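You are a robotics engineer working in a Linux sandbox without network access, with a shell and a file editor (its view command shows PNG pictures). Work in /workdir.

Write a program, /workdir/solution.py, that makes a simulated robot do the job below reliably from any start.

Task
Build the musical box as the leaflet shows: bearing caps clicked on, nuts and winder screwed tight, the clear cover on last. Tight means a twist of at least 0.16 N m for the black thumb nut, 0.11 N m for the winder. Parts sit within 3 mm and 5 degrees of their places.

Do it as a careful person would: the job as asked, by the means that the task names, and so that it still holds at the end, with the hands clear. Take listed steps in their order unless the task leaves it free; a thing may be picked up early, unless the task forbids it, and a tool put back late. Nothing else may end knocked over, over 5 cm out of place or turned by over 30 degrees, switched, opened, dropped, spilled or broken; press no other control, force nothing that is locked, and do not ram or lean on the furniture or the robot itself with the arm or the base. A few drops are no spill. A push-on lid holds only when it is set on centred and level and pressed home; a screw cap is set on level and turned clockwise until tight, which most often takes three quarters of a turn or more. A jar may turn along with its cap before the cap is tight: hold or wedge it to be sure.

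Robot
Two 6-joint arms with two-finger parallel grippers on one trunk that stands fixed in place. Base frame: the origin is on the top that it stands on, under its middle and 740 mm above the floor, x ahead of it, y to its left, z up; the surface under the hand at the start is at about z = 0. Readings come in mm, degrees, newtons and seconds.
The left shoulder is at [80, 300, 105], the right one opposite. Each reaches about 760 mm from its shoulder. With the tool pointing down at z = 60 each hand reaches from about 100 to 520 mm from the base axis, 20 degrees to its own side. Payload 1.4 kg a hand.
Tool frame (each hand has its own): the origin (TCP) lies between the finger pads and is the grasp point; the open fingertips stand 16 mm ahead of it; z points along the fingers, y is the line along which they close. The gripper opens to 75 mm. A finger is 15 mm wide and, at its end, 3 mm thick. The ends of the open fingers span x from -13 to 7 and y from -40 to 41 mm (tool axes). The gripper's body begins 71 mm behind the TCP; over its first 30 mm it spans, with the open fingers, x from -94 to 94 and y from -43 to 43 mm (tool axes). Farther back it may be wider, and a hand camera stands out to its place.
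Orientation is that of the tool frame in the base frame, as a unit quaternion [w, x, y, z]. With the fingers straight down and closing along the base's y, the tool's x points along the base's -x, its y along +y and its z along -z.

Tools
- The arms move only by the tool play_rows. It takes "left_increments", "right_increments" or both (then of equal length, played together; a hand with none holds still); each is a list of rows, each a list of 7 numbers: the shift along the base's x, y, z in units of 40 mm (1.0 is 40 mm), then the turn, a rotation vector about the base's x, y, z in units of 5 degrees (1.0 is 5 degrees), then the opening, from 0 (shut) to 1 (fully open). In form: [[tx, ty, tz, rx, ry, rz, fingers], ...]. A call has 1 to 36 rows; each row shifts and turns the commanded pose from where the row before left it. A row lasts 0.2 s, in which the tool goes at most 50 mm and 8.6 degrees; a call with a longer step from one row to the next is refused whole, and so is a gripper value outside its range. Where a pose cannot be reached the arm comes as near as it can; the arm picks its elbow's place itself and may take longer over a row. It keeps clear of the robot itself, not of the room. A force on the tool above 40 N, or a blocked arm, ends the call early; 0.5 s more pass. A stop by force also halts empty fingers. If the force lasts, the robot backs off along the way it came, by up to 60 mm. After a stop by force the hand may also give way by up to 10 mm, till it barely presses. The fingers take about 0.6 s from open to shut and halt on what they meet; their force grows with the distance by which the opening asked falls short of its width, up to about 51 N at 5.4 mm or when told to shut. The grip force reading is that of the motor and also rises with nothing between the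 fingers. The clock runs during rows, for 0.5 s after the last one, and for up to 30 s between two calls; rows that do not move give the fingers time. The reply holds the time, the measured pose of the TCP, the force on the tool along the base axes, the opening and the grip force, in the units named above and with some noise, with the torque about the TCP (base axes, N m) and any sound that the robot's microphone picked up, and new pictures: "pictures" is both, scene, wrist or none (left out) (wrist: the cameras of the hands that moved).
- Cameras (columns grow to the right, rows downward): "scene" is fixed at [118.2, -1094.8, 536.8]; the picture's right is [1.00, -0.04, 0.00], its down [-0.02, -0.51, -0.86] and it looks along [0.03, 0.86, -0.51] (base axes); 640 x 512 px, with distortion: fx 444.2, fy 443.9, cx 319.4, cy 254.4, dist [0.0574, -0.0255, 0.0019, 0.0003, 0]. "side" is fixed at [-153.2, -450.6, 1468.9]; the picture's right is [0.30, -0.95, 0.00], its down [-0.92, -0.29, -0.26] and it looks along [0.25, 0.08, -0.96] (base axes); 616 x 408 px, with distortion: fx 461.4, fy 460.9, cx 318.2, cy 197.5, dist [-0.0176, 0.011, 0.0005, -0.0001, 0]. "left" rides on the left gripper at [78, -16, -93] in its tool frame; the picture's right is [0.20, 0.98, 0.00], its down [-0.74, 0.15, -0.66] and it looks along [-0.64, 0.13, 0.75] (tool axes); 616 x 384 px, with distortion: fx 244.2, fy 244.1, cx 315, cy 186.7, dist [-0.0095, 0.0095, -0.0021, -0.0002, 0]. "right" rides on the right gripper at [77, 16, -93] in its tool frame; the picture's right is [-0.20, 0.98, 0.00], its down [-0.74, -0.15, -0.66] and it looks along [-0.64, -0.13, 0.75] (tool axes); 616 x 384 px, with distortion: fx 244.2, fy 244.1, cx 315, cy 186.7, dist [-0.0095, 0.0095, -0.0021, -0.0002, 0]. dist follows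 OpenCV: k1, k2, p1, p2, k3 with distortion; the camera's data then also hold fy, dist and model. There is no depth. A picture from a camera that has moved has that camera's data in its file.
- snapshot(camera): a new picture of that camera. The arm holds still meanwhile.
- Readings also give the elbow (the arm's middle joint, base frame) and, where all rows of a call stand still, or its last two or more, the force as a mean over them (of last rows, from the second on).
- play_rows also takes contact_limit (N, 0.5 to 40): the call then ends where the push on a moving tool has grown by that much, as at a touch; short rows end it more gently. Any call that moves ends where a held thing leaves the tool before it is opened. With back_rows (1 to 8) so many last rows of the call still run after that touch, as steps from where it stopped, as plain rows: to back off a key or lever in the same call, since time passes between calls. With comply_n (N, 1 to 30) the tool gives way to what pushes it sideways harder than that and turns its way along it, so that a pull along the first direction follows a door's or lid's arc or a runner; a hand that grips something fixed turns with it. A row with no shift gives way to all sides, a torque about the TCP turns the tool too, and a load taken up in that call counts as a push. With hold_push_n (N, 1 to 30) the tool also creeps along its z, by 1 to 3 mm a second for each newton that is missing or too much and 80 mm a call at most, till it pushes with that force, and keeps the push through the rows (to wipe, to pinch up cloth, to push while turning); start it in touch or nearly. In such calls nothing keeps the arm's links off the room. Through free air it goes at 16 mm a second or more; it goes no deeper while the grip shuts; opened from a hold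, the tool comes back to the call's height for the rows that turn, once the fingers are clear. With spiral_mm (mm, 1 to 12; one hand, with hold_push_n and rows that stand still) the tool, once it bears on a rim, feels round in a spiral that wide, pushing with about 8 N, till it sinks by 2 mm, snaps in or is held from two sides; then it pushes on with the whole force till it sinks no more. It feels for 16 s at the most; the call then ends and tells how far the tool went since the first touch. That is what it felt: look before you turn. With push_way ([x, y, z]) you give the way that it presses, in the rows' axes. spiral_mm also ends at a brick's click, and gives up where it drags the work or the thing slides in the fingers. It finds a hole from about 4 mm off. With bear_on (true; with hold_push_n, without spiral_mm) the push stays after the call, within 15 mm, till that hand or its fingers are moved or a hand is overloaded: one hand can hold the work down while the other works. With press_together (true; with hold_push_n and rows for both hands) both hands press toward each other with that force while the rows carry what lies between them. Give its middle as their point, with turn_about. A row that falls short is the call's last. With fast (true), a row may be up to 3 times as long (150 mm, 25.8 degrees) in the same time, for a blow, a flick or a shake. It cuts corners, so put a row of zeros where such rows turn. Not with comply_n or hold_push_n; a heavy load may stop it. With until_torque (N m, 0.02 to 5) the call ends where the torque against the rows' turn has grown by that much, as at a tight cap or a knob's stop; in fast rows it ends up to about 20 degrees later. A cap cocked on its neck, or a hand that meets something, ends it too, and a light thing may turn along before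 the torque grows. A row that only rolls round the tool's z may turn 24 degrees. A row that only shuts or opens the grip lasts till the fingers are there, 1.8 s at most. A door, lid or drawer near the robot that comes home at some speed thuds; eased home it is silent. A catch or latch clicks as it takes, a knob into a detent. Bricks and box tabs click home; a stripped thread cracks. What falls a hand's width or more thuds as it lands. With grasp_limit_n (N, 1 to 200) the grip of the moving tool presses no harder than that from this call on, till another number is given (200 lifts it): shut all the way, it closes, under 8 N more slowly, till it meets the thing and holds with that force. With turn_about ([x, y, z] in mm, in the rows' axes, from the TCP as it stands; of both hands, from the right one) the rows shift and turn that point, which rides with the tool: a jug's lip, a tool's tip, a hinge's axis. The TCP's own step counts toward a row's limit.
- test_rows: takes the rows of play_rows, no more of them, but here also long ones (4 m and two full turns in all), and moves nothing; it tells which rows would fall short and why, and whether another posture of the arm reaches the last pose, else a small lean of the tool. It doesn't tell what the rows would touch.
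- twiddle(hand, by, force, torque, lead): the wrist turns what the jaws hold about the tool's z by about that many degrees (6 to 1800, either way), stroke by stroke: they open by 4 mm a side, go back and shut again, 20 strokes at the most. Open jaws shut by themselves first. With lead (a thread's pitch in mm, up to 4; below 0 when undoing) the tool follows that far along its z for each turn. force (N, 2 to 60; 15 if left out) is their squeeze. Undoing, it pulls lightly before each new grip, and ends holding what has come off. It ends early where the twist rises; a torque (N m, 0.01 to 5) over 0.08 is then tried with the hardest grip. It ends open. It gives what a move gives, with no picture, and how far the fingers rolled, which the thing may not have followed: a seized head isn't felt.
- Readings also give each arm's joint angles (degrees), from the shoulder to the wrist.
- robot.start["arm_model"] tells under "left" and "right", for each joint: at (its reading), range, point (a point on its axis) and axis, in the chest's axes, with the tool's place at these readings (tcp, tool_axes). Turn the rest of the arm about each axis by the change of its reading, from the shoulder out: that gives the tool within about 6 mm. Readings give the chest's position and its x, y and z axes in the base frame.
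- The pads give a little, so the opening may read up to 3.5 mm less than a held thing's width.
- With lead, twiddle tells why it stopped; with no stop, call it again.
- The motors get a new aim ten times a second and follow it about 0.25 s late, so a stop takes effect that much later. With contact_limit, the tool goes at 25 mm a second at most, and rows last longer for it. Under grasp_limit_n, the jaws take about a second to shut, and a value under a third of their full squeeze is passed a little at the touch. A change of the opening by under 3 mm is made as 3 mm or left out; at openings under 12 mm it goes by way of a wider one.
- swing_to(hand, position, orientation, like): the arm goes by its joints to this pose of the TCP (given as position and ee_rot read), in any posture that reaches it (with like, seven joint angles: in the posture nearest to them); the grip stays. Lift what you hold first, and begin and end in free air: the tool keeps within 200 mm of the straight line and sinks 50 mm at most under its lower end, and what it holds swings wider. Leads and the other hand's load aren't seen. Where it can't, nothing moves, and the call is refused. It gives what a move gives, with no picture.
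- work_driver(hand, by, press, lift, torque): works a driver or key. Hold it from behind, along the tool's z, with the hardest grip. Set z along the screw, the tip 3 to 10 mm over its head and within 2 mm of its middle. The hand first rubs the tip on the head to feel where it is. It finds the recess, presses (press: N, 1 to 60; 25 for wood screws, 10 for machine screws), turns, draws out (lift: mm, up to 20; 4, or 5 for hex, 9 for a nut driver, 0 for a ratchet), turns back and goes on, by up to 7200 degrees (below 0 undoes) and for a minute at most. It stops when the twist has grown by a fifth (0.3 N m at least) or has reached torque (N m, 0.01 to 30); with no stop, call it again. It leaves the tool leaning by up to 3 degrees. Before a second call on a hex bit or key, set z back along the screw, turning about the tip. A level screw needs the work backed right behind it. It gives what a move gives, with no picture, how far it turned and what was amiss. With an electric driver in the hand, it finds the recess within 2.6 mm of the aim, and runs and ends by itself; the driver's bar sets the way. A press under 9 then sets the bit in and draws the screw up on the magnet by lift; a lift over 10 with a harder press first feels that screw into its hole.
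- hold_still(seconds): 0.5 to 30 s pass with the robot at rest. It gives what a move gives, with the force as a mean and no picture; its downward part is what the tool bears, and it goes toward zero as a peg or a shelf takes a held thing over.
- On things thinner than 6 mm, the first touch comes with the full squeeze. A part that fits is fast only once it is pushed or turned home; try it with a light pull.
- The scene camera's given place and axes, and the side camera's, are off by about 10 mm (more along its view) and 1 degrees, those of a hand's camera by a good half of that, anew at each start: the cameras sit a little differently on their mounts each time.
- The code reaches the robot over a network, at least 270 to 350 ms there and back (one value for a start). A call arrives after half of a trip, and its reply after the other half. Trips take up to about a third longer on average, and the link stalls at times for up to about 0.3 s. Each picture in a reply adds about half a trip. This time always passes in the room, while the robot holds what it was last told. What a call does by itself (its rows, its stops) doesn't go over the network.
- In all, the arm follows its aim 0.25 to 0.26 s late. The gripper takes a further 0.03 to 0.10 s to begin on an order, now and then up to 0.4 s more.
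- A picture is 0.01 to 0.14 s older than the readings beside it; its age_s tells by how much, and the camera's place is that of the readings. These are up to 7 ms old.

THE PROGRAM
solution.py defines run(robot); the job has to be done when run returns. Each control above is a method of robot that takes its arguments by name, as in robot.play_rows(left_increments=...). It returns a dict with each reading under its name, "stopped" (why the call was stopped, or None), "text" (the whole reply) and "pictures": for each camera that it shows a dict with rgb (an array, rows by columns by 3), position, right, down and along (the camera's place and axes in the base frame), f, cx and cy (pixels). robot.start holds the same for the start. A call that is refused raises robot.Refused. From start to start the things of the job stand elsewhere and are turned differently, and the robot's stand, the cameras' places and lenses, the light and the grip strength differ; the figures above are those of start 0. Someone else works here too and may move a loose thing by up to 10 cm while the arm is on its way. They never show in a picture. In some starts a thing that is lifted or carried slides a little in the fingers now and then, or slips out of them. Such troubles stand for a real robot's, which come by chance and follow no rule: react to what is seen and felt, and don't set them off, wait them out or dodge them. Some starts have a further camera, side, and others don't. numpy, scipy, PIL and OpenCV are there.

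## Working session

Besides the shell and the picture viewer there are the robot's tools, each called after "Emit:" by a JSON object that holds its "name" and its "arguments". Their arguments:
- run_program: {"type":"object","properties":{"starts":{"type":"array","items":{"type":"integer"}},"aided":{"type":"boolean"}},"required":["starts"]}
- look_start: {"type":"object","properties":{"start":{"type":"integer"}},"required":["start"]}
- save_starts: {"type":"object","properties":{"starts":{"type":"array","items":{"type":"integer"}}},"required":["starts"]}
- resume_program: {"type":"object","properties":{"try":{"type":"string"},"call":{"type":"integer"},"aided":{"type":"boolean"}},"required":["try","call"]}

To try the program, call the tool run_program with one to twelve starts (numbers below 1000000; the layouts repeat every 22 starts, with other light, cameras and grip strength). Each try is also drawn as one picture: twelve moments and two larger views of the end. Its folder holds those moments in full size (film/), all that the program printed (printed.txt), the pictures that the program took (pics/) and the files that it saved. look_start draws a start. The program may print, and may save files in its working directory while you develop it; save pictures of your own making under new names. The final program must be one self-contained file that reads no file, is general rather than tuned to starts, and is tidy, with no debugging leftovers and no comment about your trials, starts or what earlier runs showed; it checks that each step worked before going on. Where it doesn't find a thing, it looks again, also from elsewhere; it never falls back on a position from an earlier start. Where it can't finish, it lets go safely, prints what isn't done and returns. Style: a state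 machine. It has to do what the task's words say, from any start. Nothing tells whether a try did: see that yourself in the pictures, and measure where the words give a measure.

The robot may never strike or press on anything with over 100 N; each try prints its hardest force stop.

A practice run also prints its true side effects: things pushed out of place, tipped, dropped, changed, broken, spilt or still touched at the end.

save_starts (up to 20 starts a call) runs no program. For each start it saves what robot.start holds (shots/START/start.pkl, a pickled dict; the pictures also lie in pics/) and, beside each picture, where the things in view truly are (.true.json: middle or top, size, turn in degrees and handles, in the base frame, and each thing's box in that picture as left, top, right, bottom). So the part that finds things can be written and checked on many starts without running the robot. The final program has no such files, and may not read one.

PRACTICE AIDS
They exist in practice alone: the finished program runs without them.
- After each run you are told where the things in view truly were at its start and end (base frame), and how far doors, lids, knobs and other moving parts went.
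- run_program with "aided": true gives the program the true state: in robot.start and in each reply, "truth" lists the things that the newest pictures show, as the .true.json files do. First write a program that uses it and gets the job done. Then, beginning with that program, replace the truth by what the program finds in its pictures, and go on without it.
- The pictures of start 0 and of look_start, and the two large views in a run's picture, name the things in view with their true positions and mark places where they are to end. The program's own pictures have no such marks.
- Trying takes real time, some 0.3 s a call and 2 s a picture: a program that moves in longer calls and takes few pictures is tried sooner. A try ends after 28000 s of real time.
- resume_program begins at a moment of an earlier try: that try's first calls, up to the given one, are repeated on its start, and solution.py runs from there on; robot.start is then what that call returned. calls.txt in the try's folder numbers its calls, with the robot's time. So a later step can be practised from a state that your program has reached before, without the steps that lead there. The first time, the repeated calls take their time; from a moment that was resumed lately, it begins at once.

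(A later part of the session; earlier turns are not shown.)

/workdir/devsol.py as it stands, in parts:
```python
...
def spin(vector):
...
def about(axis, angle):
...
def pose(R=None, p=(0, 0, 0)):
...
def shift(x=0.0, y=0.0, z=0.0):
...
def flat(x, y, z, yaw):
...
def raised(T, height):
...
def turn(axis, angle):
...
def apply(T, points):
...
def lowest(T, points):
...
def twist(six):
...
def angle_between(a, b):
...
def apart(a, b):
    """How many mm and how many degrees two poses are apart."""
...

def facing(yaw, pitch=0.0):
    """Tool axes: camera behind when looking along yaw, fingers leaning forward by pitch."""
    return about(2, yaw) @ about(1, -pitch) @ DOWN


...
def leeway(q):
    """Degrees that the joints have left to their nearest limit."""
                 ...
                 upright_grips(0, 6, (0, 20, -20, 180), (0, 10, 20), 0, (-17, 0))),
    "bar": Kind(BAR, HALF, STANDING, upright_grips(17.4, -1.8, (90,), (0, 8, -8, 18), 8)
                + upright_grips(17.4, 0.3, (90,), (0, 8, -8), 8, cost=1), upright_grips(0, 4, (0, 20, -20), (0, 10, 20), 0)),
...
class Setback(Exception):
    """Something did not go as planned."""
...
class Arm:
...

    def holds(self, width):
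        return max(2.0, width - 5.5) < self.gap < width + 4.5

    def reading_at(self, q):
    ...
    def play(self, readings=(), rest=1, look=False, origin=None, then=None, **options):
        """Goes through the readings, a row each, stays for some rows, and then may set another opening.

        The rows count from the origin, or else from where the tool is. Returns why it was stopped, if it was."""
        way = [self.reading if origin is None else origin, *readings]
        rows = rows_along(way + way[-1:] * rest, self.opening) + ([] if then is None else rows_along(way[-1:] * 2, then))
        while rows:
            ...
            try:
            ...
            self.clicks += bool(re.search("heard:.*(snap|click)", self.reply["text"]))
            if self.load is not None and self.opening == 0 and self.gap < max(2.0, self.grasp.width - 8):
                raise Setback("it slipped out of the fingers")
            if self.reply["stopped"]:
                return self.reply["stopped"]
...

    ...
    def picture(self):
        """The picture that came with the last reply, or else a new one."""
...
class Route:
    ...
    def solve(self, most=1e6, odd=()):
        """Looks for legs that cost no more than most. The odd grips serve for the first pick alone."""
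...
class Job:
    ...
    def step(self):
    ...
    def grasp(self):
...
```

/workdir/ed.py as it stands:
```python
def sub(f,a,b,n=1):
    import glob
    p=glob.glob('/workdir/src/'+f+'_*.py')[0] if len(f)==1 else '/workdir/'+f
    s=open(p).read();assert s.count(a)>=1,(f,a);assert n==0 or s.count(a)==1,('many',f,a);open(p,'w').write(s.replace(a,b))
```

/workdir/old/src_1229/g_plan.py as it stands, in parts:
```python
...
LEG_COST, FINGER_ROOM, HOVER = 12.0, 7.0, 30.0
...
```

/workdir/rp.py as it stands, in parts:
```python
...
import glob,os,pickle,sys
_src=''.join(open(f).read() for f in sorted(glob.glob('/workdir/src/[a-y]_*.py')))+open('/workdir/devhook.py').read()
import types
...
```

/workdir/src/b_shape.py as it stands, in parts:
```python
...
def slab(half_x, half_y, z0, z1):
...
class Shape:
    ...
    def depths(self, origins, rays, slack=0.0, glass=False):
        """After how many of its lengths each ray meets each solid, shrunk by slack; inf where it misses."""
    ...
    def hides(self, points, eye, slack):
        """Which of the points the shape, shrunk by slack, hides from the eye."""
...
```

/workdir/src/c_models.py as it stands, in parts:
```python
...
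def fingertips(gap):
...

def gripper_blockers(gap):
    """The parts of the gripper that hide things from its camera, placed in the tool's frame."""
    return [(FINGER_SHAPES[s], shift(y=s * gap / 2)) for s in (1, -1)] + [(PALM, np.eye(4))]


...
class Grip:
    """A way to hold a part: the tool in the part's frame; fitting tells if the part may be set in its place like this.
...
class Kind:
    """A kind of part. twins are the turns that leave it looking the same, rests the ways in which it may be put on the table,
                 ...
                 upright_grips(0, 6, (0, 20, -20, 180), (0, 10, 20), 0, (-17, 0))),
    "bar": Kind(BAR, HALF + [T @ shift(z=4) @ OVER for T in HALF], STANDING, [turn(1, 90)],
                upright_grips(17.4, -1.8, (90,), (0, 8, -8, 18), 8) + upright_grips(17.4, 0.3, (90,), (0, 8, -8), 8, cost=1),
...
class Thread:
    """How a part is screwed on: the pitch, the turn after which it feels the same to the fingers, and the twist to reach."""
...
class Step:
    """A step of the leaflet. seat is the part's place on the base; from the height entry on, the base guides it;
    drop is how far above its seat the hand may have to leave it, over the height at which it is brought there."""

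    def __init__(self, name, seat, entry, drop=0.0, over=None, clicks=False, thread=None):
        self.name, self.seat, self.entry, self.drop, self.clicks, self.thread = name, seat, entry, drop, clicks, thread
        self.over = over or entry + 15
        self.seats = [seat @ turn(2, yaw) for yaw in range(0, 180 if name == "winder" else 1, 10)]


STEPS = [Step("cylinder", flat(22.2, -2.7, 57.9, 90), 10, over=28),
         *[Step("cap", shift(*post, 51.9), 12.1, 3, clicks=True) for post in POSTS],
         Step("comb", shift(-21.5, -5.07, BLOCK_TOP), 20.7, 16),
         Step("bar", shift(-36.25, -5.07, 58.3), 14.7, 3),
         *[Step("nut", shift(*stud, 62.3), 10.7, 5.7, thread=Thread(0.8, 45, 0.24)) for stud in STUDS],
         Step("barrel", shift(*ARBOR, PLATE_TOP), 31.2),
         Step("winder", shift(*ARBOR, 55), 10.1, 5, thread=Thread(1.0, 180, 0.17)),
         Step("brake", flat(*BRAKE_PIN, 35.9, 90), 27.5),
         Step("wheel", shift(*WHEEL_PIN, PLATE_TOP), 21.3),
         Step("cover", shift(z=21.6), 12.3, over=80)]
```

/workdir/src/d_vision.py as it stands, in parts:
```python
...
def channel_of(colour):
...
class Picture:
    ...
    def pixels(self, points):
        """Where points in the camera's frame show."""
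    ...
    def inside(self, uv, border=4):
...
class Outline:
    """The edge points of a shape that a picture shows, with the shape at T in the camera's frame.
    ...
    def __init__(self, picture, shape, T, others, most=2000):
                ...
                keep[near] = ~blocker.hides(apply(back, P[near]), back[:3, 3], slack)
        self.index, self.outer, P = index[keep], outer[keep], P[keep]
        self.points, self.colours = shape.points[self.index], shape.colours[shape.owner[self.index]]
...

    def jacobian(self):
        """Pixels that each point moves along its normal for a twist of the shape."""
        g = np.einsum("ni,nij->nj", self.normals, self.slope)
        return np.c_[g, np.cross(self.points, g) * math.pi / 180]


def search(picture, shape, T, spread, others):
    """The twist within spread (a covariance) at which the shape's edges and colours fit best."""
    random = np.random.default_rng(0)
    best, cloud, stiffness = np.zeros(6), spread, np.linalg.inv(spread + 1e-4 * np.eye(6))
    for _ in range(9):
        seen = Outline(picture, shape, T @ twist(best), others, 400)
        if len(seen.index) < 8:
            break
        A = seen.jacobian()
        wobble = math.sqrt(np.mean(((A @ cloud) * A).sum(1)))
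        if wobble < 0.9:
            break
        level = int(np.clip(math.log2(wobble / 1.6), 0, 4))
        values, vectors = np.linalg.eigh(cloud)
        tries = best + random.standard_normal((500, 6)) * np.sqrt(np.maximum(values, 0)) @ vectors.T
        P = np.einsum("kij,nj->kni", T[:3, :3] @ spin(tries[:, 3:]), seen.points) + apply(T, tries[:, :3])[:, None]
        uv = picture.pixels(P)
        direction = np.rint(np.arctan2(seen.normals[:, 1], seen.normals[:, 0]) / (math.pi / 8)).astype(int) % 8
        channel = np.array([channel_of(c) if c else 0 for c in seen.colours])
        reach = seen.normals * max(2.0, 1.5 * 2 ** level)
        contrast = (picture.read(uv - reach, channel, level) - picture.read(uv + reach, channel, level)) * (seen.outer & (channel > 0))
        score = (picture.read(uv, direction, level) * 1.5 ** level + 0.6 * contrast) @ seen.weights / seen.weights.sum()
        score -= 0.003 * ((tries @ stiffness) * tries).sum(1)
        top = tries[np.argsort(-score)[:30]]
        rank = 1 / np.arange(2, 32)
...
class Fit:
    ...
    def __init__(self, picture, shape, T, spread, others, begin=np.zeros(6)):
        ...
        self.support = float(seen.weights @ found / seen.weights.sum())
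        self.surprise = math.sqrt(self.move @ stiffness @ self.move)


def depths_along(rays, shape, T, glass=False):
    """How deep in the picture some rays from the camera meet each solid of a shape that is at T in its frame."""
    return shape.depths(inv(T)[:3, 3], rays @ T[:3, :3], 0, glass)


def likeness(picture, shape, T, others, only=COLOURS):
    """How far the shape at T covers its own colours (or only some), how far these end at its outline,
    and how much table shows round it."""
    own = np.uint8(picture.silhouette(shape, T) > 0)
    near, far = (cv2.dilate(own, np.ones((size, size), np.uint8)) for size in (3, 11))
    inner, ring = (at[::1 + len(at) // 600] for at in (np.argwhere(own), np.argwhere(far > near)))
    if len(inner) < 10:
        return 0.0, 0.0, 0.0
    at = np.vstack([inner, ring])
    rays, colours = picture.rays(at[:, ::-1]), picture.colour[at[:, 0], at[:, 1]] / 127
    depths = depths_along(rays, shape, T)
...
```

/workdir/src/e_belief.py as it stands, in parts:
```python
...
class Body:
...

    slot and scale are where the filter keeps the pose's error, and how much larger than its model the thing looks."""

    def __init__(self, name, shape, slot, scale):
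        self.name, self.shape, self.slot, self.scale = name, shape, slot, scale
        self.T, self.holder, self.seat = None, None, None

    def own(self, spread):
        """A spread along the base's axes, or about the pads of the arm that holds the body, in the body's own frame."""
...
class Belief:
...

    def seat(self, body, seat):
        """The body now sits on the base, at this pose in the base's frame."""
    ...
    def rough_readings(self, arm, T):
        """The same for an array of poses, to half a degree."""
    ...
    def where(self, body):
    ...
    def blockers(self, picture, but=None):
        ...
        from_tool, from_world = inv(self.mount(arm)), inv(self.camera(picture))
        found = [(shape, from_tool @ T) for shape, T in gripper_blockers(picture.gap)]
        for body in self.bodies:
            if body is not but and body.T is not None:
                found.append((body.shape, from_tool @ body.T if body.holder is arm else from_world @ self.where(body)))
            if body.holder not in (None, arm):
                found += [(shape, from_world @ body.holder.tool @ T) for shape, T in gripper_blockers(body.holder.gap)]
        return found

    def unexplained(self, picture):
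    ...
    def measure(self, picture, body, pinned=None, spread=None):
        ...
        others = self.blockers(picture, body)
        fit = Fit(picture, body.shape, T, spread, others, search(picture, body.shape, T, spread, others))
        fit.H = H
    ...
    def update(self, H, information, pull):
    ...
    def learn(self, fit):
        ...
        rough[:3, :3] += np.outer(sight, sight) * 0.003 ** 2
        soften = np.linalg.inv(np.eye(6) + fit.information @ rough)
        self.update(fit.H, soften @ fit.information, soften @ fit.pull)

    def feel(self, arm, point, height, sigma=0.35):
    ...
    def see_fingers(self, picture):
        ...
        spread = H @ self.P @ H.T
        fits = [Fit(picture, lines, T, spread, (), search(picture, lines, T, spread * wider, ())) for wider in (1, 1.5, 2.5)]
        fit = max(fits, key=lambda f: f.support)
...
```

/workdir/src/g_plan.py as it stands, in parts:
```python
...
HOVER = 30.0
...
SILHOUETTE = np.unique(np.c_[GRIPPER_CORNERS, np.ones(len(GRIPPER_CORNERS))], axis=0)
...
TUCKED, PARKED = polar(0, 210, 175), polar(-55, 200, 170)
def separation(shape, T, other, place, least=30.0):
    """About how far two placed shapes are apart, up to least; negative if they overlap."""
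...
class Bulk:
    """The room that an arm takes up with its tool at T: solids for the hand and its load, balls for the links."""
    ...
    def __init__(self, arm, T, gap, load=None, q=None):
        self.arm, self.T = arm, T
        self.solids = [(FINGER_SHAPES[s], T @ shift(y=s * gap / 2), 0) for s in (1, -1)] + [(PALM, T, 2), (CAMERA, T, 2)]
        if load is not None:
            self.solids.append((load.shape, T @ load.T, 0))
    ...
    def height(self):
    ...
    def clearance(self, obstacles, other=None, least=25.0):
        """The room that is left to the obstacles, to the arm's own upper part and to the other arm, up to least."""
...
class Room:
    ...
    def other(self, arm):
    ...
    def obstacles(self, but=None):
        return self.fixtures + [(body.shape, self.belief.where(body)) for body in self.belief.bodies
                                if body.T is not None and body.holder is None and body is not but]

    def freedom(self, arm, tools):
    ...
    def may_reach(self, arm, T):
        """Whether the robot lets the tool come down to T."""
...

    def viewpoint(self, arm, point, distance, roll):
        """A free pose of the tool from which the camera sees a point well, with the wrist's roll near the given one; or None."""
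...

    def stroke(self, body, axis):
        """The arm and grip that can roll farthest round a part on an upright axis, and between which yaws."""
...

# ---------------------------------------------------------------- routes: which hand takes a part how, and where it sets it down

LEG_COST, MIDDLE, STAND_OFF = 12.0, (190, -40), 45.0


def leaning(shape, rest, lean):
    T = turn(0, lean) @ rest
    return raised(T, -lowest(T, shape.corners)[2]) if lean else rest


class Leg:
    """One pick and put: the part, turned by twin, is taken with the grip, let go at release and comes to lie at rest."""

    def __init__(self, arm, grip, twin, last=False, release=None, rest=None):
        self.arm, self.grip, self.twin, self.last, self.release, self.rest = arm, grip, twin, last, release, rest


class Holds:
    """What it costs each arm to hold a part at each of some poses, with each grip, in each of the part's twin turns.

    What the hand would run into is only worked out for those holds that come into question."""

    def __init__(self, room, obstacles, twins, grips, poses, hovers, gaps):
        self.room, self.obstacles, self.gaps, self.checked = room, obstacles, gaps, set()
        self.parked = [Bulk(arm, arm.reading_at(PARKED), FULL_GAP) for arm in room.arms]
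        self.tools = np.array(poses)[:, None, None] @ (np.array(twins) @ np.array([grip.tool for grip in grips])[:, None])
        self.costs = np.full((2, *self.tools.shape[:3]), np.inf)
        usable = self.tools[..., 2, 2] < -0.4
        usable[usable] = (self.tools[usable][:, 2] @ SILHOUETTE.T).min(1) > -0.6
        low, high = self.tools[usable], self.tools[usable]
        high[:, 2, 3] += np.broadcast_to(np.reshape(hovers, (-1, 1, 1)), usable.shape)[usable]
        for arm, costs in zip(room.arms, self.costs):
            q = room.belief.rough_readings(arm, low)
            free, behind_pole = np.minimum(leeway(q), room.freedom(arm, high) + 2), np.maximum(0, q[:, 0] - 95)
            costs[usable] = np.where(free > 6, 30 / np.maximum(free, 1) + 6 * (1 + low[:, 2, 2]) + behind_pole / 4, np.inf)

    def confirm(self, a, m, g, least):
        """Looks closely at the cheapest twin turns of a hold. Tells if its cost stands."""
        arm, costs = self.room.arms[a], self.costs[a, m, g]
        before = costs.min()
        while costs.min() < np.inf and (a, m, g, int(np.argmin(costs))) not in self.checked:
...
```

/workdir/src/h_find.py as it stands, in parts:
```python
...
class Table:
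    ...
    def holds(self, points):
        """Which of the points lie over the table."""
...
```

```bash
cd /workdir && cp -r src old/src_1810 && cat > /tmp/e1.py <<'EOF'
from ed import sub
# ---- geometry
sub('a', '''def facing(yaw, pitch=0.0):''', '''def unit(v):
    return v / np.linalg.norm(v, axis=-1, keepdims=True)


def facing(yaw, pitch=0.0):''')
# ---- gripper
sub('b', '''def gripper_blockers(gap):
    """The parts of the gripper that hide things from its camera, placed in the tool's frame."""
    return [(FINGER_SHAPES[s], shift(y=s * gap / 2)) for s in (1, -1)] + [(PALM, np.eye(4))]
''', '''def hand_at(T, gap):
    """The two fingers, the palm and the camera, each with its pose, when the tool is at T."""
    return [(FINGER_SHAPES[s], T @ shift(y=s * gap / 2)) for s in (1, -1)] + [(PALM, T), (CAMERA, T)]


def way_out(T):
    """The steepest direction in which open fingers at T can leave what lies between them."""
    return unit(Z - T[:3, 1] * T[2, 1])
''')
# ---- models
sub('c', '''Kind(BAR, HALF + [T @ shift(z=4) @ OVER for T in HALF], STANDING''', '''Kind(BAR, HALF, STANDING''')
sub('c', '''    drop is how far above its seat the hand may have to leave it, over the height at which it is brought there."""

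    def __init__(self, name, seat, entry, drop=0.0, over=None, clicks=False, thread=None):
        self.name, self.seat, self.entry, self.drop, self.clicks, self.thread = name, seat, entry, drop, clicks, thread
        self.over = over or entry + 15
        self.seats = [seat @ turn(2, yaw) for yaw in range(0, 180 if name == "winder" else 1, 10)]


STEPS = [Step("cylinder", flat(22.2, -2.7, 57.9, 90), 10, over=28),
         *[Step("cap", shift(*post, 51.9), 12.1, 3, clicks=True) for post in POSTS],
         Step("comb", shift(-21.5, -5.07, BLOCK_TOP), 20.7, 16),
         Step("bar", shift(-36.25, -5.07, 58.3), 14.7, 3),
         *[Step("nut", shift(*stud, 62.3), 10.7, 5.7, thread=Thread(0.8, 45, 0.24)) for stud in STUDS],
         Step("barrel", shift(*ARBOR, PLATE_TOP), 31.2),
         Step("winder", shift(*ARBOR, 55), 10.1, 5, thread=Thread(1.0, 180, 0.17)),
         Step("brake", flat(*BRAKE_PIN, 35.9, 90), 27.5),
         Step("wheel", shift(*WHEEL_PIN, PLATE_TOP), 21.3),
''', '''    drop is how far above its seat the hand may have to leave it, over the height at which it is brought there.

    axis is the one that the part may turn about in its seat; beside is how far along y from the seat it goes in best."""

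    def __init__(self, name, seat, entry, drop=0.0, over=None, axis=None, beside=0.0, clicks=False, thread=None):
        self.name, self.seat, self.entry, self.drop, self.clicks, self.thread = name, seat, entry, drop, clicks, thread
        self.over, self.axis, self.beside = over or entry + 15, axis, beside
        self.seats = [seat @ turn(2, yaw) for yaw in range(0, 180 if name == "winder" else 1, 10)]

    def misfit(self, T):
        """How far a pose on the base is beside the seat, above it, and turned from it."""
        off = inv(self.seat) @ T
        angle = (min(apart(twin, off)[1] for twin in KINDS[self.name].twins) if self.axis is None
                 else angle_between(off[:3, :3] @ self.axis, self.axis))
        return np.array([np.linalg.norm(off[:2, 3]), abs(off[2, 3]), angle])


STEPS = [Step("cylinder", flat(22.2, -4.0, 57.9, 90), 10, over=28, axis=X, beside=1.3),
         *[Step("cap", shift(*post, 51.9), 12.1, 3, beside=beside, clicks=True) for post, beside in zip(POSTS, (0.5, 0))],
         Step("comb", shift(-21.5, -5.07, BLOCK_TOP), 20.7, 16),
         Step("bar", shift(-36.25, -5.07, 58.3), 14.7, 3),
         *[Step("nut", shift(*stud, 62.3), 10.7, 5.7, axis=Z, thread=Thread(0.8, 45, 0.24)) for stud in STUDS],
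         Step("barrel", shift(*ARBOR, PLATE_TOP), 31.2, axis=Z),
         Step("winder", shift(*ARBOR, 55), 10.1, 5, axis=Z, thread=Thread(1.0, 180, 0.17)),
         Step("brake", flat(*BRAKE_PIN, 35.9, 90), 27.5, axis=Z),
         Step("wheel", shift(*WHEEL_PIN, PLATE_TOP), 21.3, axis=Z),
''')
# ---- vision
sub('d', '''def search(picture, shape, T, spread, others):
    """The twist within spread (a covariance) at which the shape's edges and colours fit best."""
    random = np.random.default_rng(0)
    best, cloud, stiffness = np.zeros(6), spread, np.linalg.inv(spread + 1e-4 * np.eye(6))
    for _ in range(9):
        seen = Outline(picture, shape, T @ twist(best), others, 400)
        if len(seen.index) < 8:
            break
        A = seen.jacobian()
        wobble = math.sqrt(np.mean(((A @ cloud) * A).sum(1)))
        if wobble < 0.9:
            break
        level = int(np.clip(math.log2(wobble / 1.6), 0, 4))
        values, vectors = np.linalg.eigh(cloud)
        tries = best + random.standard_normal((500, 6)) * np.sqrt(np.maximum(values, 0)) @ vectors.T
        P = np.einsum("kij,nj->kni", T[:3, :3] @ spin(tries[:, 3:]), seen.points) + apply(T, tries[:, :3])[:, None]
        uv = picture.pixels(P)
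        direction = np.rint(np.arctan2(seen.normals[:, 1], seen.normals[:, 0]) / (math.pi / 8)).astype(int) % 8
        channel = np.array([channel_of(c) if c else 0 for c in seen.colours])
        reach = seen.normals * max(2.0, 1.5 * 2 ** level)
        contrast = (picture.read(uv - reach, channel, level) - picture.read(uv + reach, channel, level)) * (seen.outer & (channel > 0))
        score = (picture.read(uv, direction, level) * 1.5 ** level + 0.6 * contrast) @ seen.weights / seen.weights.sum()
        score -= 0.003 * ((tries @ stiffness) * tries).sum(1)
''', '''    def scores(self, T, twists, level):
        """How well the edges and colours fit, blurred over 2 ** level pixels, with the shape at T and moved by each of some twists."""
        read, reach = self.picture.read, self.normals * max(2.0, 1.5 * 2 ** level)
        uv = self.picture.pixels(self.points @ np.swapaxes(T[:3, :3] @ spin(twists[:, 3:]), 1, 2) + apply(T, twists[:, :3])[:, None])
        direction = np.rint(np.arctan2(self.normals[:, 1], self.normals[:, 0]) / (math.pi / 8)).astype(int) % 8
        channel = np.array([channel_of(c) if c else 0 for c in self.colours])
        contrast = (read(uv - reach, channel, level) - read(uv + reach, channel, level)) * (self.outer & (channel > 0))
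        return (read(uv, direction, level) * 1.5 ** level + 0.6 * contrast) @ self.weights / self.weights.sum()


def search(shape, spread, *views):
    """The twist within spread (a covariance) at which the shape's edges and colours fit best.

    Each view is a picture, the shape's pose in its camera's frame, and what may stand in the way."""
    random = np.random.default_rng(0)
    best, cloud, stiffness = np.zeros(6), spread, np.linalg.inv(spread + 1e-4 * np.eye(6))
    for _ in range(9):
        outlines = [(Outline(picture, shape, T @ twist(best), others, 400 // len(views)), T) for picture, T, others in views]
        outlines = [(seen, T) for seen, T in outlines if len(seen.index) >= 8]
        if not outlines:
            break
        A = np.vstack([seen.jacobian() for seen, _ in outlines])
        wobble = math.sqrt(np.mean(((A @ cloud) * A).sum(1)))
        if wobble < 0.9:
            break
        level = int(np.clip(math.log2(wobble / 1.6), 0, 4))
        values, vectors = np.linalg.eigh(cloud)
        tries = best + random.standard_normal((500, 6)) * np.sqrt(np.maximum(values, 0)) @ vectors.T
        score = np.mean([seen.scores(T, tries, level) for seen, T in outlines], 0) - 0.003 * ((tries @ stiffness) * tries).sum(1)
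''')
sub('d', '''        return np.c_[g, np.cross(self.points, g) * math.pi / 180]


    def scores''', '''        return np.c_[g, np.cross(self.points, g) * math.pi / 180]

    def scores''')
sub('d', '''        self.index, self.outer, P = index[keep], outer[keep], P[keep]''', '''        self.picture, self.index, self.outer, P = picture, index[keep], outer[keep], P[keep]''')
sub('d', '''        self.surprise = math.sqrt(self.move @ stiffness @ self.move)

''', '''        self.surprise = math.sqrt(self.move @ stiffness @ self.move)

    def softened(self, error):
        """The fit's information and pull, allowing for an error (a covariance) that its edges don't tell of."""
        soften = np.linalg.inv(np.eye(6) + self.information @ error)
        return soften @ self.information, soften @ self.pull


def settle(shape, spread, error, *views):
    """The twist within spread that suits several views best, each of which may be off by error; and each view's own fit there."""
    move, stiffness = search(shape, spread, *views), np.linalg.inv(spread)
    for share in (0.3, 0.1, 0):
        fits = [Fit(picture, shape, T @ twist(move), share * spread + error, others) for picture, T, others in views]
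        information, pull = (sum(terms) for terms in zip(*(fit.softened(error) for fit in fits)))
        move = move + np.linalg.solve(information + stiffness, pull - stiffness @ move)
    return move, fits

''')
# ---- belief
sub('e', '''    slot and scale are where the filter keeps the pose's error, and how much larger than its model the thing looks."""''',
'''    slot and scale are where the filter keeps the pose's error, and how much larger than its model the thing looks.
    seat is its pose on the base once it is set there; last is where it was when it was lost."""''')
sub('e', '''        self.T, self.holder, self.seat = None, None, None

    def own''', '''        self.T = self.holder = self.seat = self.last = None

    def own''')
sub('e', '''    def seat(self, body, seat):''', '''    def lose(self, body):
        """The body's place is no longer known."""
        if body.T is not None:
            body.last = apply(self.where(body), body.shape.centre)
        body.T = body.holder = body.seat = None

    def placed(self, but=None):
        """The bodies whose places are known."""
        return [body for body in self.bodies if body is not but and body.T is not None and (body.seat is None or self.base.T is not None)]

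    def seat(self, body, seat):''')
sub('e', '''        found = [(shape, from_tool @ T) for shape, T in gripper_blockers(picture.gap)]
        for body in self.bodies:
            if body is not but and body.T is not None:
                found.append((body.shape, from_tool @ body.T if body.holder is arm else from_world @ self.where(body)))
            if body.holder not in (None, arm):
                found += [(shape, from_world @ body.holder.tool @ T) for shape, T in gripper_blockers(body.holder.gap)]
        return found
''', '''        found = hand_at(from_tool, picture.gap)[:3]
        found += [(body.shape, from_tool @ body.T if body.holder is arm else from_world @ self.where(body)) for body in self.placed(but)]
        for holder in {body.holder for body in self.bodies} - {None, arm}:
            found += hand_at(from_world @ holder.tool, holder.gap)
        return found
''')
sub('e', '''search(picture, body.shape, T, spread, others))''', '''search(body.shape, spread, (picture, T, others)))''')
sub('e', '''search(picture, lines, T, spread * wider, ()))''', '''search(lines, spread * wider, (picture, T, ())))''')
sub('e', '''        soften = np.linalg.inv(np.eye(6) + fit.information @ rough)
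        self.update(fit.H, soften @ fit.information, soften @ fit.pull)
''', '''        self.update(fit.H, *fit.softened(rough))
''')
# ---- arm
sub('f', '''            if self.load is not None and self.opening == 0 and self.gap < max(2.0, self.grasp.width - 8):
                raise Setback("it slipped out of the fingers")
''', '''            if self.load is not None and ("left the tool" in (self.reply["stopped"] or "") or not self.holds(self.grasp.width, 8)):
                self.belief.lose(self.load)
                self.load = None
                raise Setback("it slipped out of the fingers")
''')
sub('f', '''    def holds(self, width):
        return max(2.0, width - 5.5) < self.gap < width + 4.5
''', '''    def holds(self, width, within=5.0):
        return self.gap > 1.5 and abs(self.gap + 0.5 - width) < within
''')
EOF
python3 /tmp/e1.py; grep -h "left the tool" runs/017*/log.txt | cut -c1-330 | head -12
```

```text
#56 t162 r n23 [-155.5  157.1  -16.7  -84.7    6.7   90.3] pictu=wrist -> p [297.4, -296.8, 144.3] F [-0.4, 0.6, -0.5] M [0.0, -0.02, 0.01] gap 0.0 27.9 STOP row 6 (right hand): the held thing left the tool; the commanded pose is now the heard: thud
#336 t1022 r n21 [144.1 123.3  64.  -14.3  -8.7 163.5]  -> p [232.6, -366.9, 79.1] F [-1.2, 0.7, -0.6] M [0.0, 0.0, -0.03] gap 18.3 0.0 STOP row 7 (right hand): the held thing left the tool; the commanded pose is now the 
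#55 t177 r n4 [  0.8   1.3 -19.9   0.9   0.4  -0.4]  -> p [120.2, 58.2, 31.3] F [0.9, 2.1, 3.2] M [-0.02, -0.03, 0.02] gap 0.0 27.4 STOP row 4 (right hand): the held thing left the tool; the commanded pose is now the 
#74 t214 r n21 [ -21.6  107.    -0.9   74.5  -18.6 -107. ] pictu=wrist -> p [130.4, -85.2, 47.7] F [-0.1, 0.7, 0.4] M [-0.02, 0.02, -0.02] gap 0.0 31.9 STOP row 21 (right hand): the held thing left the tool; the commanded pose is now th 
#51 t170 r n34 [-120.7  426.1   -7.2  -42.9  -28.6  225. ] pictu=wrist -> p [140.8, -120.3, 91.8] F [0.4, -0.6, -0.5] M [-0.01, -0.01, -0.04] gap 0.0 27.0 STOP row 31 (right hand): the held thing left the tool; the commanded pose is now th 
#191 t481 r n19 [  65.8  -28.8   99.4    8.3    7.1 -124. ]  -> p [180.2, -73.4, 170.6] F [0.0, -0.9, -1.4] M [-0.01, 0.01, -0.02] gap 0.0 28.2 STOP row 4 (right hand): the held thing left the tool; the commanded pose is now the 
#292 t690 r n3 [ 0.1  0.1 30.   0.   0.   0. ] pictu=wrist -> p [375.0, -404.2, 60.8] F [-0.7, -0.2, -0.7] M [0.01, -0.07, 0.0] gap 1.4 0.0 STOP row 3 (right hand): the held thing left the tool; the commanded pose is now the 
#161 t377 r n10 [-205.4   55.4  -17.5   -0.8   -2.5  -63.1] pictu=wrist -> p [268.3, -85.4, 69.9] F [1.2, 0.2, -0.1] M [0.01, 0.01, 0.02] gap 0.0 42.2 STOP row 5 (right hand): the held thing left the tool; the commanded pose is now the Traceback (most recent call last):
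  File "/tmp/e1.py", line 9, in <module>
    sub('b', '''def gripper_blockers(gap):
    ~~~^^^^^^^^^^^^^^^^^^^^^^^^^^^^^^^^^^^
        """The parts of the gripper that hide things from its camera, placed in the tool's frame."""
        ^^^^^^^^^^^^^^^^^^^^^^^^^^^^^^^^^^^^^^^^^^^^^^^^^^^^^^^^^^^^^^^^^^^^^^^^^^^^^^^^^^^^^^^^^^^^
    ...<8 lines>...
        return unit(Z - T[:3, 1] * T[2, 1])
        ^^^^^^^^^^^^^^^^^^^^^^^^^^^^^^^^^^^
    ''')
    ^^^^
  File "/workdir/ed.py", line 4, in sub
    s=open(p).read();assert s.count(a)>=1,(f,a);assert n==0 or s.count(a)==1,('many',f,a);open(p,'w').write(s.replace(a,b))
                            ^^^^^^^^^^^^^
AssertionError: ('b', 'def gripper_blockers(gap):\n    """The parts of the gripper that hide things from its camera, placed in the tool\'s frame."""\n    return [(FINGER_SHAPES[s], shift(y=s * gap / 2)) for s in (1, -1)] + [(PALM, np.eye(4))]\n')
```

```bash
cd /workdir && cat ed.py && cat > ed.py <<'EOF'
import glob
def sub(f,a,b,n=1):
    ps=[p for p in sorted(glob.glob('/workdir/src/[a-y]_*.py')) if a in open(p).read()]
    if len(ps)>1: ps=[p for p in ps if p.split('/')[-1].startswith(f)]
    assert len(ps)==1,('files',ps,a[:200])
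    s=open(ps[0]).read();assert n==0 or s.count(a)==1,('many',f,a[:200]);open(ps[0],'w').write(s.replace(a,b))
EOF
rm -rf src && cp -r old/src_1810 src && PYTHONPATH=/workdir python3 /tmp/e1.py && echo ok
```

```text
def sub(f,a,b,n=1):
    import glob
    p=glob.glob('/workdir/src/'+f+'_*.py')[0] if len(f)==1 else '/workdir/'+f
    s=open(p).read();assert s.count(a)>=1,(f,a);assert n==0 or s.count(a)==1,('many',f,a);open(p,'w').write(s.replace(a,b))
ok
```

```bash
cd /workdir && cat > /tmp/e2.py <<'EOF'
from ed import sub
sub('f', '''or not self.holds(self.grasp.width, 8)):''', '''or self.gap < 1.5):''')
sub('f', '''    def holds(self, width, within=5.0):
        return self.gap > 1.5 and abs(self.gap + 0.5 - width) < within
''', '''    def holds(self, width):
        return max(1.5, width - 5.5) < self.gap < width + 4.5
''')
sub('g', '''        self.solids = [(FINGER_SHAPES[s], T @ shift(y=s * gap / 2), 0) for s in (1, -1)] + [(PALM, T, 2), (CAMERA, T, 2)]
''', '''        self.solids = [(*solid, margin) for solid, margin in zip(hand_at(T, gap), (0, 0, 2, 2))]
''')
sub('g', '''        return self.fixtures + [(body.shape, self.belief.where(body)) for body in self.belief.bodies
                                if body.T is not None and body.holder is None and body is not but]
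''', '''        return self.fixtures + [(body.shape, self.belief.where(body)) for body in self.belief.placed(but) if body.holder is None]

    def distance(self, points, but=None):
        """How far each of some points is from the table and all that is known to be on it; negative inside."""
        least = np.array(points[:, 2])
        for shape, T in self.obstacles(but):
            own = apply(inv(T), points)
            near = np.nonzero(((own > shape.bounds[0] - least[:, None]) & (own < shape.bounds[1] + least[:, None])).all(1))[0]
            for index in np.array_split(near, 1 + len(near) // 4000):
                least[index] = np.minimum(least[index], shape.distance(own[index]))
        return least

    def ground(self, points, but=None):
        """How high the things reach that lie under some points; 0 over bare table."""
        drops = [shape.depths(apply(inv(T), points), np.tile(-T[2, :3], (len(points), 1)), glass=True).min() if False else
                 (points[:, 2] - shape.depths(apply(inv(T), points), -T[2:3, :3], glass=True).min(1)).max() for shape, T in self.obstacles(but)]
        return max(0.0, *drops)

    def mishaps_at(self, arm, T):
        return sum(who is arm and max(np.divide(apart(T, there), (20, 14))) < 1 for who, there in self.mishaps)
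''')
sub('g', '''        drops = [shape.depths(apply(inv(T), points), np.tile(-T[2, :3], (len(points), 1)), glass=True).min() if False else
                 (points[:, 2] - shape.depths(apply(inv(T), points), -T[2:3, :3], glass=True).min(1)).max() for shape, T in self.obstacles(but)]
        return max(0.0, *drops)
''', '''        return max(0.0, *[(points[:, 2] - shape.depths(apply(inv(T), points), -T[2:3, :3], glass=True).min(1)).max()
                          for shape, T in self.obstacles(but)])
''')
s = open('/workdir/src/g_plan.py').read()
i, j = s.index('    def viewpoint(self'), s.index('    def stroke(self')
s = s[:i] + '''    def viewpoint(self, arm, point, place, roll=0.0, earlier=()):
        """A free pose of the tool that has a point at a place (x, z) before it, in plain sight of its camera; or None.

        The wrist's roll should be near the given one, and the line of sight unlike those from some earlier eyes."""
        tools = np.array([pose(facing(yaw, pitch), point) @ shift(-place[0], 0, -place[1]) for yaw in range(0, 360, 10) for pitch in (5, 15, 25, 35)])
        q, eyes = self.belief.rough_readings(arm, tools), (tools @ arm.mount)[:, :3, 3]
        costs = np.where(leeway(q) > 8, np.abs(q[:, 5] - roll) / 20 + 15 * (1 + tools[:, 2, 2]), np.inf)
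        for eye in earlier:
            costs += 14 * np.exp(-np.square(unit(eyes - point) - unit(eye - point)).sum(1) / 0.25)
        obstacles, around, best = self.obstacles(), point + slab(6, 6, 3, 9), (np.inf, None)
        for i in np.argsort(costs)[:50]:
            if costs[i] < best[0] and Bulk(arm, tools[i], FULL_GAP, arm.load).clearance(obstacles) > 12:
                hidden = np.any([shape.hides(apply(inv(T), around), apply(inv(T), eyes[i]), 0) for shape, T in obstacles], 0).mean()
                best = min(best, (costs[i] + 8 * hidden + 8 * self.mishaps_at(arm, tools[i]), tools[i]), key=lambda option: option[0])
        return best[1]

''' + s[j:]
i = s.index('# ---------------------------------------------------------------- routes')
s = s[:i] + '''# ---------------------------------------------------------------- routes: which hand takes a part how, and where it sets it down

LEG_COST, MIDDLE, STAND_OFF, MOST_SLANT = 12.0, (190, -40), 45.0, 0.55


class Leg:
    """One pick and put: the part, turned by twin, is taken with the grip, let go at release and comes to lie at rest."""

    def __init__(self, arm, grip, twin, last=False, release=None, rest=None):
        self.arm, self.grip, self.twin, self.last, self.release, self.rest = arm, grip, twin, last, release, rest


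class Holds:
    """What it costs each arm to hold a part at each of some poses, with each grip, in each of the part's twin turns.

    What the hand would run into is only worked out for those holds that come into question."""

    def __init__(self, room, obstacles, twins, grips, poses, hovers, gaps):
        self.room, self.obstacles, self.gaps, self.checked = room, obstacles, gaps, set()
        self.parked = [Bulk(arm, arm.reading_at(PARKED), FULL_GAP) for arm in room.arms]
        self.tools = np.array(poses)[:, None, None] @ (np.array(twins) @ np.array([grip.tool for grip in grips])[:, None])
        self.costs = np.full((2, *self.tools.shape[:3]), np.inf)
        usable = (self.tools[..., 2, 2] < -0.4) & (np.abs(self.tools[..., 2, 1]) < MOST_SLANT)
        usable[usable] = (self.tools[usable][:, 2] @ SILHOUETTE.T).min(1) > -0.6
        low, high = self.tools[usable], self.tools[usable]
        high[:, 2, 3] += np.broadcast_to(np.reshape(hovers, (-1, 1, 1)), usable.shape)[usable]
        for arm, costs in zip(room.arms, self.costs):
            q = room.belief.rough_readings(arm, low)
            free, behind_pole = np.minimum(leeway(q), room.freedom(arm, high) + 2), np.maximum(0, q[:, 0] - 95)
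            costs[usable] = np.where(free > 6, 30 / np.maximum(free, 1) + 6 * (1 + low[:, 2, 2]) + behind_pole / 4, np.inf)

    def confirm(self, a, m, g, least):
        """Looks closely at the cheapest twin turns of a hold. Tells if its cost stands."""
        arm, costs = self.room.arms[a], self.costs[a, m, g]
        before = costs.min()
        while costs.min() < np.inf and (a, m, g, int(np.argmin(costs))) not in self.checked:
            s = int(np.argmin(costs))
            self.checked.add((a, m, g, s))
            T = self.tools[m, g, s]
            bulk = Bulk(arm, T, self.gaps[g])
            room = bulk.clearance(self.obstacles, self.parked[1 - a], least + 4) if bulk.height() > -0.6 else -99
            costs[s] += np.inf if room < least else 1.5 * (least + 4 - room) + 8 * self.room.mishaps_at(arm, T)
        return costs.min() < before + 0.3

    def allowed(self, a, m, g):
        """Tells if the robot itself allows the cheapest twin turn of a hold."""
        s = np.argmin(self.costs[a, m, g])
        if not self.room.may_reach(self.room.arms[a], self.tools[m, g, s]):
            self.costs[a, m, g, s] = np.inf
        return self.costs[a, m, g, s] < np.inf

    def cheapest(self, least):
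        """Arm, pose, grip and twin turn of each hold that has some least room, the cheapest first."""
        while self.costs.min() < np.inf:
            a, m, g, s = np.unravel_index(np.argmin(self.costs), self.costs.shape)
            if self.confirm(a, m, g, least) and np.argmin(self.costs[a, m, g]) == s and self.allowed(a, m, g):
                yield self.room.arms[a], m, g, s
                self.costs[a, m, g, s] = np.inf


def picks(room, body, twins, grips):
    """The free ways to take a body where it lies, the cheapest first."""
    if grips:
        take = Holds(room, room.obstacles(body), twins, grips, [room.belief.where(body)], HOVER, [grip.opening for grip in grips])
        take.costs += np.array([grip.cost for grip in grips])[:, None]
        yield from (Leg(arm, grips[g], twins[s]) for arm, _, g, s in take.cheapest(room.margin))


def pinches(room, body):
    """The grips with which two fingers get at a body as it lies, whichever way up and in whatever tight spot."""
    kind, own, lines, grips = KINDS[body.name], [(body.shape, body.T)], set(), []
    near = [other for other in room.obstacles(body) if separation(*own[0], *other, 60) < 60]

    def clear(T, gap, things, least):
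        return all(separation(*finger, *thing, least) >= least for finger in hand_at(T, gap)[:3] for thing in things)

    def best_pinch(T, width):
        """The deepest grip that the fingers have room for, at T or a little farther out."""
        out = way_out(T)
        for lift, finger_room in itertools.product((0, 2.5, 5), (FINGER_ROOM, FINGER_ROOM / 2)):
            opening = min(FULL_GAP, width + 2 * finger_room)
            rise = max(lift, (0.3 + 1.2 * (width < 20) - lowest(T, fingertips(opening))[2]) / out[2])
            way = [shift(*(rise + back) * out) @ T for back in (0, 7, 14)]
            if (((FINGER_END - PAD) @ T[:3, :3].T @ -out).max() > rise + 1 and clear(way[0], width + 2, own, 0)
                    and all(clear(there, opening, own, 1.5) and clear(there, opening, near, room.margin) for there in way)):
                cost = 0.7 * rise + FINGER_ROOM - finger_room + 8 * abs(T[2, 1]) + angle_between(T[:3, 2], -out) / 20
                return [Grip(inv(body.T) @ way[0], width, cost, False, opening - 2 * FINGER_ROOM)]
        return []

    for (middle, direction, width), twin, sign in itertools.product(kind.pinches, kind.twins, (1, -1)):
        point, y = apply(body.T @ twin, middle), sign * (body.T @ twin)[:3, :3] @ direction
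        line = tuple(np.rint(np.r_[twin @ (*middle, 1), 50 * sign * twin[:3, :3] @ direction]))
        if abs(y[2]) < MOST_SLANT and line not in lines:
            lines.add(line)
            down = unit(y * y[2] - Z)
            for pitch in (0, 15, -15, 30, -30, 44):
                grips += best_pinch(pose(np.c_[np.cross(y, down), y, down] @ about(1, -pitch), point) @ shift(*-PAD), width)
    return sorted(grips, key=lambda grip: grip.cost)[:60]


def leaning(shape, rest, lean):
    T = turn(0, lean) @ rest
    return raised(T, -lowest(T, shape.corners)[2]) if lean else rest


def relays(room, body, rests):
    """Poses at which a body may be let go on free table, each with the pose in which it comes to lie."""
    table, found = room.table, []
    free = table.room(room.obstacles(body))
    spots = table.points[(free.flat > 16) & (table.points[:, 0] > 80)]
    yaws = [0] if len(KINDS[body.name].twins) == len(ROUND) and abs(rests[0][0][2, 2]) > 0.99 else range(0, 360, 20)
    corners = apply(rests[0][0], body.shape.corners)
    footprint = np.linspace(corners.min(0), corners.max(0), 6)
    footprint = np.array([(x, y, 0) for x in footprint[:, 0] for y in footprint[:, 1]])
    margins = np.array([table.at(free, spots[:, None] + footprint @ about(2, yaw).T).min(1) for yaw in yaws]).T
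    costs = np.linalg.norm(spots[:, :2] - MIDDLE, axis=1) - 4 * np.minimum(margins.max(1), 40)
    costs[margins.max(1) < 10] = np.inf
    for _ in range(16):
        if costs.min(initial=np.inf) < np.inf:
            i = np.argmin(costs)
            costs[np.linalg.norm(spots - spots[i], axis=1) < 50] = np.inf
            found += [(flat(*spots[i, :2], 2.5, yaw) @ leaning(body.shape, rest, lean), flat(*spots[i], yaw) @ rest)
                      for rest, leans in rests for lean in leans for yaw, margin in zip(yaws, margins[i]) if margin > 10]
    return found


def way_down(room, body):
    """The leg that puts a held body on free table: the right way up if it can, else as it would lie, else as it hangs."""
    arm, kind = body.holder, KINDS[body.name]
    held = Grip(inv(body.T), arm.grasp.width)
    hanging = raised(pose(DOWN), -lowest(pose(DOWN), np.vstack([apply(body.T, body.shape.corners), FINGER_END]))[2]) @ body.T
    for lie in (*kind.lies, hanging):
        stations = relays(room, body, [(lie, [0])])
        if stations:
            put = Holds(room, room.obstacles(body), kind.twins, [held], [release for release, _ in stations], HOVER, [held.width + 11])
            put.costs[1 - room.arms.index(arm)] = np.inf
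            for _, m, _, s in put.cheapest(3):
                return Leg(arm, held, np.eye(4), False, *(T @ kind.twins[s] for T in stations[m]))
    raise Setback("there is no place to put it down")


class Route:
    """The cheapest chain of picks and puts that takes a part to its seat, by way of free spots on the table if need be.

    A hand may fail to reach both ends, or to turn the part as far as it has to be turned. odd are further grips for the first pick."""

    def __init__(self, room, body, step, odd=()):
        self.room, self.body, self.step, self.kind, self.odd = room, body, step, KINDS[body.name], odd
        self.obstacles, self.here = room.obstacles(body), len(step.seats)
        seats = [room.belief.base.T @ seat for seat in step.seats]
        self.stations = [(raised(seat, step.drop), seat) for seat in seats] + [(body.T, body.T)]
        self.legs = self.solve(2 * LEG_COST)
        if not self.legs:
            self.stations += relays(room, body, self.kind.rests)
            self.legs = self.solve(1e6)

    def solve(self, most):
        """Legs that cost no more than most, if there are any."""
        here, arms, twins, count, holder = self.here, self.room.arms, self.kind.twins, len(self.stations), self.body.holder
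        usual, releases, rests = len(self.kind.grips), *zip(*self.stations)
        grips = [*self.kind.grips, *self.odd, *([Grip(inv(self.body.T), holder.grasp.width, 0, holder.grasp.fitting)] if holder else [])]
        hovers = np.where(np.arange(count) < here, self.step.over - self.step.drop, HOVER)
        put = Holds(self.room, self.obstacles, twins, grips, releases, hovers, [grip.width + 5 for grip in grips])
        take = Holds(self.room, self.obstacles, twins, grips, rests, HOVER, [grip.opening for grip in grips])
        take.costs += np.array([grip.cost for grip in grips])[:, None] + LEG_COST
        take.costs[:, here + 1:, usual:] = take.costs[:, here, usual:, 1:] = np.inf
        put.costs += np.array([angle_between(a[2, :3], b[2, :3]) / 5 for a, b in self.stations])[:, None, None]
        put.costs[:, :here, [not grip.fitting for grip in grips]] = put.costs[:, here] = np.inf
        for _ in range(600):
            takes, puts = take.costs.min(3), put.costs.min(3)
            to_go = np.where(np.arange(count) < here, 0, np.inf)
            for _ in range(4):
                holding = (puts + to_go[:, None]).min(1)
                to_go[here:] = (takes + holding[:, None]).min((0, 2))[here:]
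            hold = (arms.index(holder), len(grips) - 1) if holder else None
            if (holding[hold] + LEG_COST if hold else to_go[here]) > most:
                break
            m, sound, legs, used = here, True, [], []
            while m >= here and len(legs) < 5:
                a, g = hold or np.unravel_index(np.argmin(takes[:, m] + holding), holding.shape)
                end = int(np.argmin(puts[a, :, g] + to_go))
                sound &= (bool(hold) or take.confirm(a, m, g, self.room.margin)) & put.confirm(a, end, g, self.room.margin + (-1 if end < here else 3))
                legs.append(Leg(arms[a], grips[g], twins[np.argmin(take.costs[a, m, g])], end < here,
                                *(T @ twins[np.argmin(put.costs[a, end, g])] for T in self.stations[end])))
                used += [(put, a, end, g)] + ([] if hold else [(take, a, m, g)])
                m, hold = end, None
            if sound and all(holds.allowed(*index) for holds, *index in used):
                return legs
        return []


def meeting(room, giver, body, held):
    """The leg with which the other hand takes a part over from the giver, who has it in some odd grip; or None.

    The part is passed at the leg's release."""
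    taker, kind, random = room.other(giver), KINDS[body.name], np.random.default_rng(0)
    tools = np.tile(np.eye(4), (6000, 1, 1))
    angles = random.uniform((-20, -100, -180), (130, 0, 180), (len(tools), 3)) * (taker.side, 1, 1)
    tools[:, :3, :3] = Rotation.from_euler("ZYZ", angles, degrees=True).as_matrix() @ DOWN
    tools[:, :3, 3] = random.uniform((180, -90, 130), (340, 90, 260), (len(tools), 3))
    free = np.minimum(room.freedom(taker, tools), room.freedom(taker, tools @ shift(z=-STAND_OFF)))
    tools, free, options, obstacles = tools[free > 12], free[free > 12], [], room.obstacles(body)
    giving = hand_at(held.tool, held.width) + hand_at(held.tool, held.width + 7)[:2]
    for grip, twin in itertools.product(kind.grips, kind.twins):
        taking = (solid for gap in (grip.width, grip.opening) for back in (0, 12) for solid in hand_at(twin @ grip.tool @ shift(z=-back), gap))
        if all(separation(*a, *b, 1.5) >= 1.5 for a, b in itertools.product(taking, giving)):
            given = tools @ inv(twin @ grip.tool) @ held.tool
            both = np.minimum(free, np.minimum(room.freedom(giver, given), room.freedom(giver, given @ shift(z=-STAND_OFF))))
            costs = 60 / np.maximum(both, 1) + 3 * (tools @ taker.mount)[:, 2, 2] + tools[:, 2, 3] / 80 + grip.cost + 4 * (not grip.fitting)
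            options += [(costs[i], tools[i], given[i], grip, twin) for i in np.argsort(costs)[:25] if both[i] > 12]
    for _, T, given, grip, twin in sorted(options, key=lambda option: option[0])[:300]:
        giving, taking = Bulk(giver, given, held.width + 7), Bulk(taker, T, grip.opening)
        if (min(giving.height(), taking.height()) > 50 and min(giving.clearance(obstacles), taking.clearance(obstacles)) > 20
                and taking.clearance([], giving) > -1 and not room.mishaps_at(taker, T) + room.mishaps_at(giver, given)):
            return Leg(taker, grip, twin, release=given @ inv(held.tool))
    return None


def first_pick(room, body, step):
    """The leg with which a lying part is best picked up: on a route, else to be passed to the other hand, else to be laid elsewhere."""
    legs = Route(room, body, step).legs
    odd = [] if legs else pinches(room, body)
    legs = legs or (Route(room, body, step, odd).legs if odd else [])
    if legs:
        return legs[0]
    for leg in itertools.islice(picks(room, body, HALF[:1], odd), 16):
        if meeting(room, leg.arm, body, leg.grip):
            return leg
        legs.append(leg)
    if not legs:
        raise Setback("no hand can pick it up")
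    return legs[0]
'''
open('/workdir/src/g_plan.py', 'w').write(s)
EOF
PYTHONPATH=/workdir python3 /tmp/e2.py && echo ok
```

```text
ok
```

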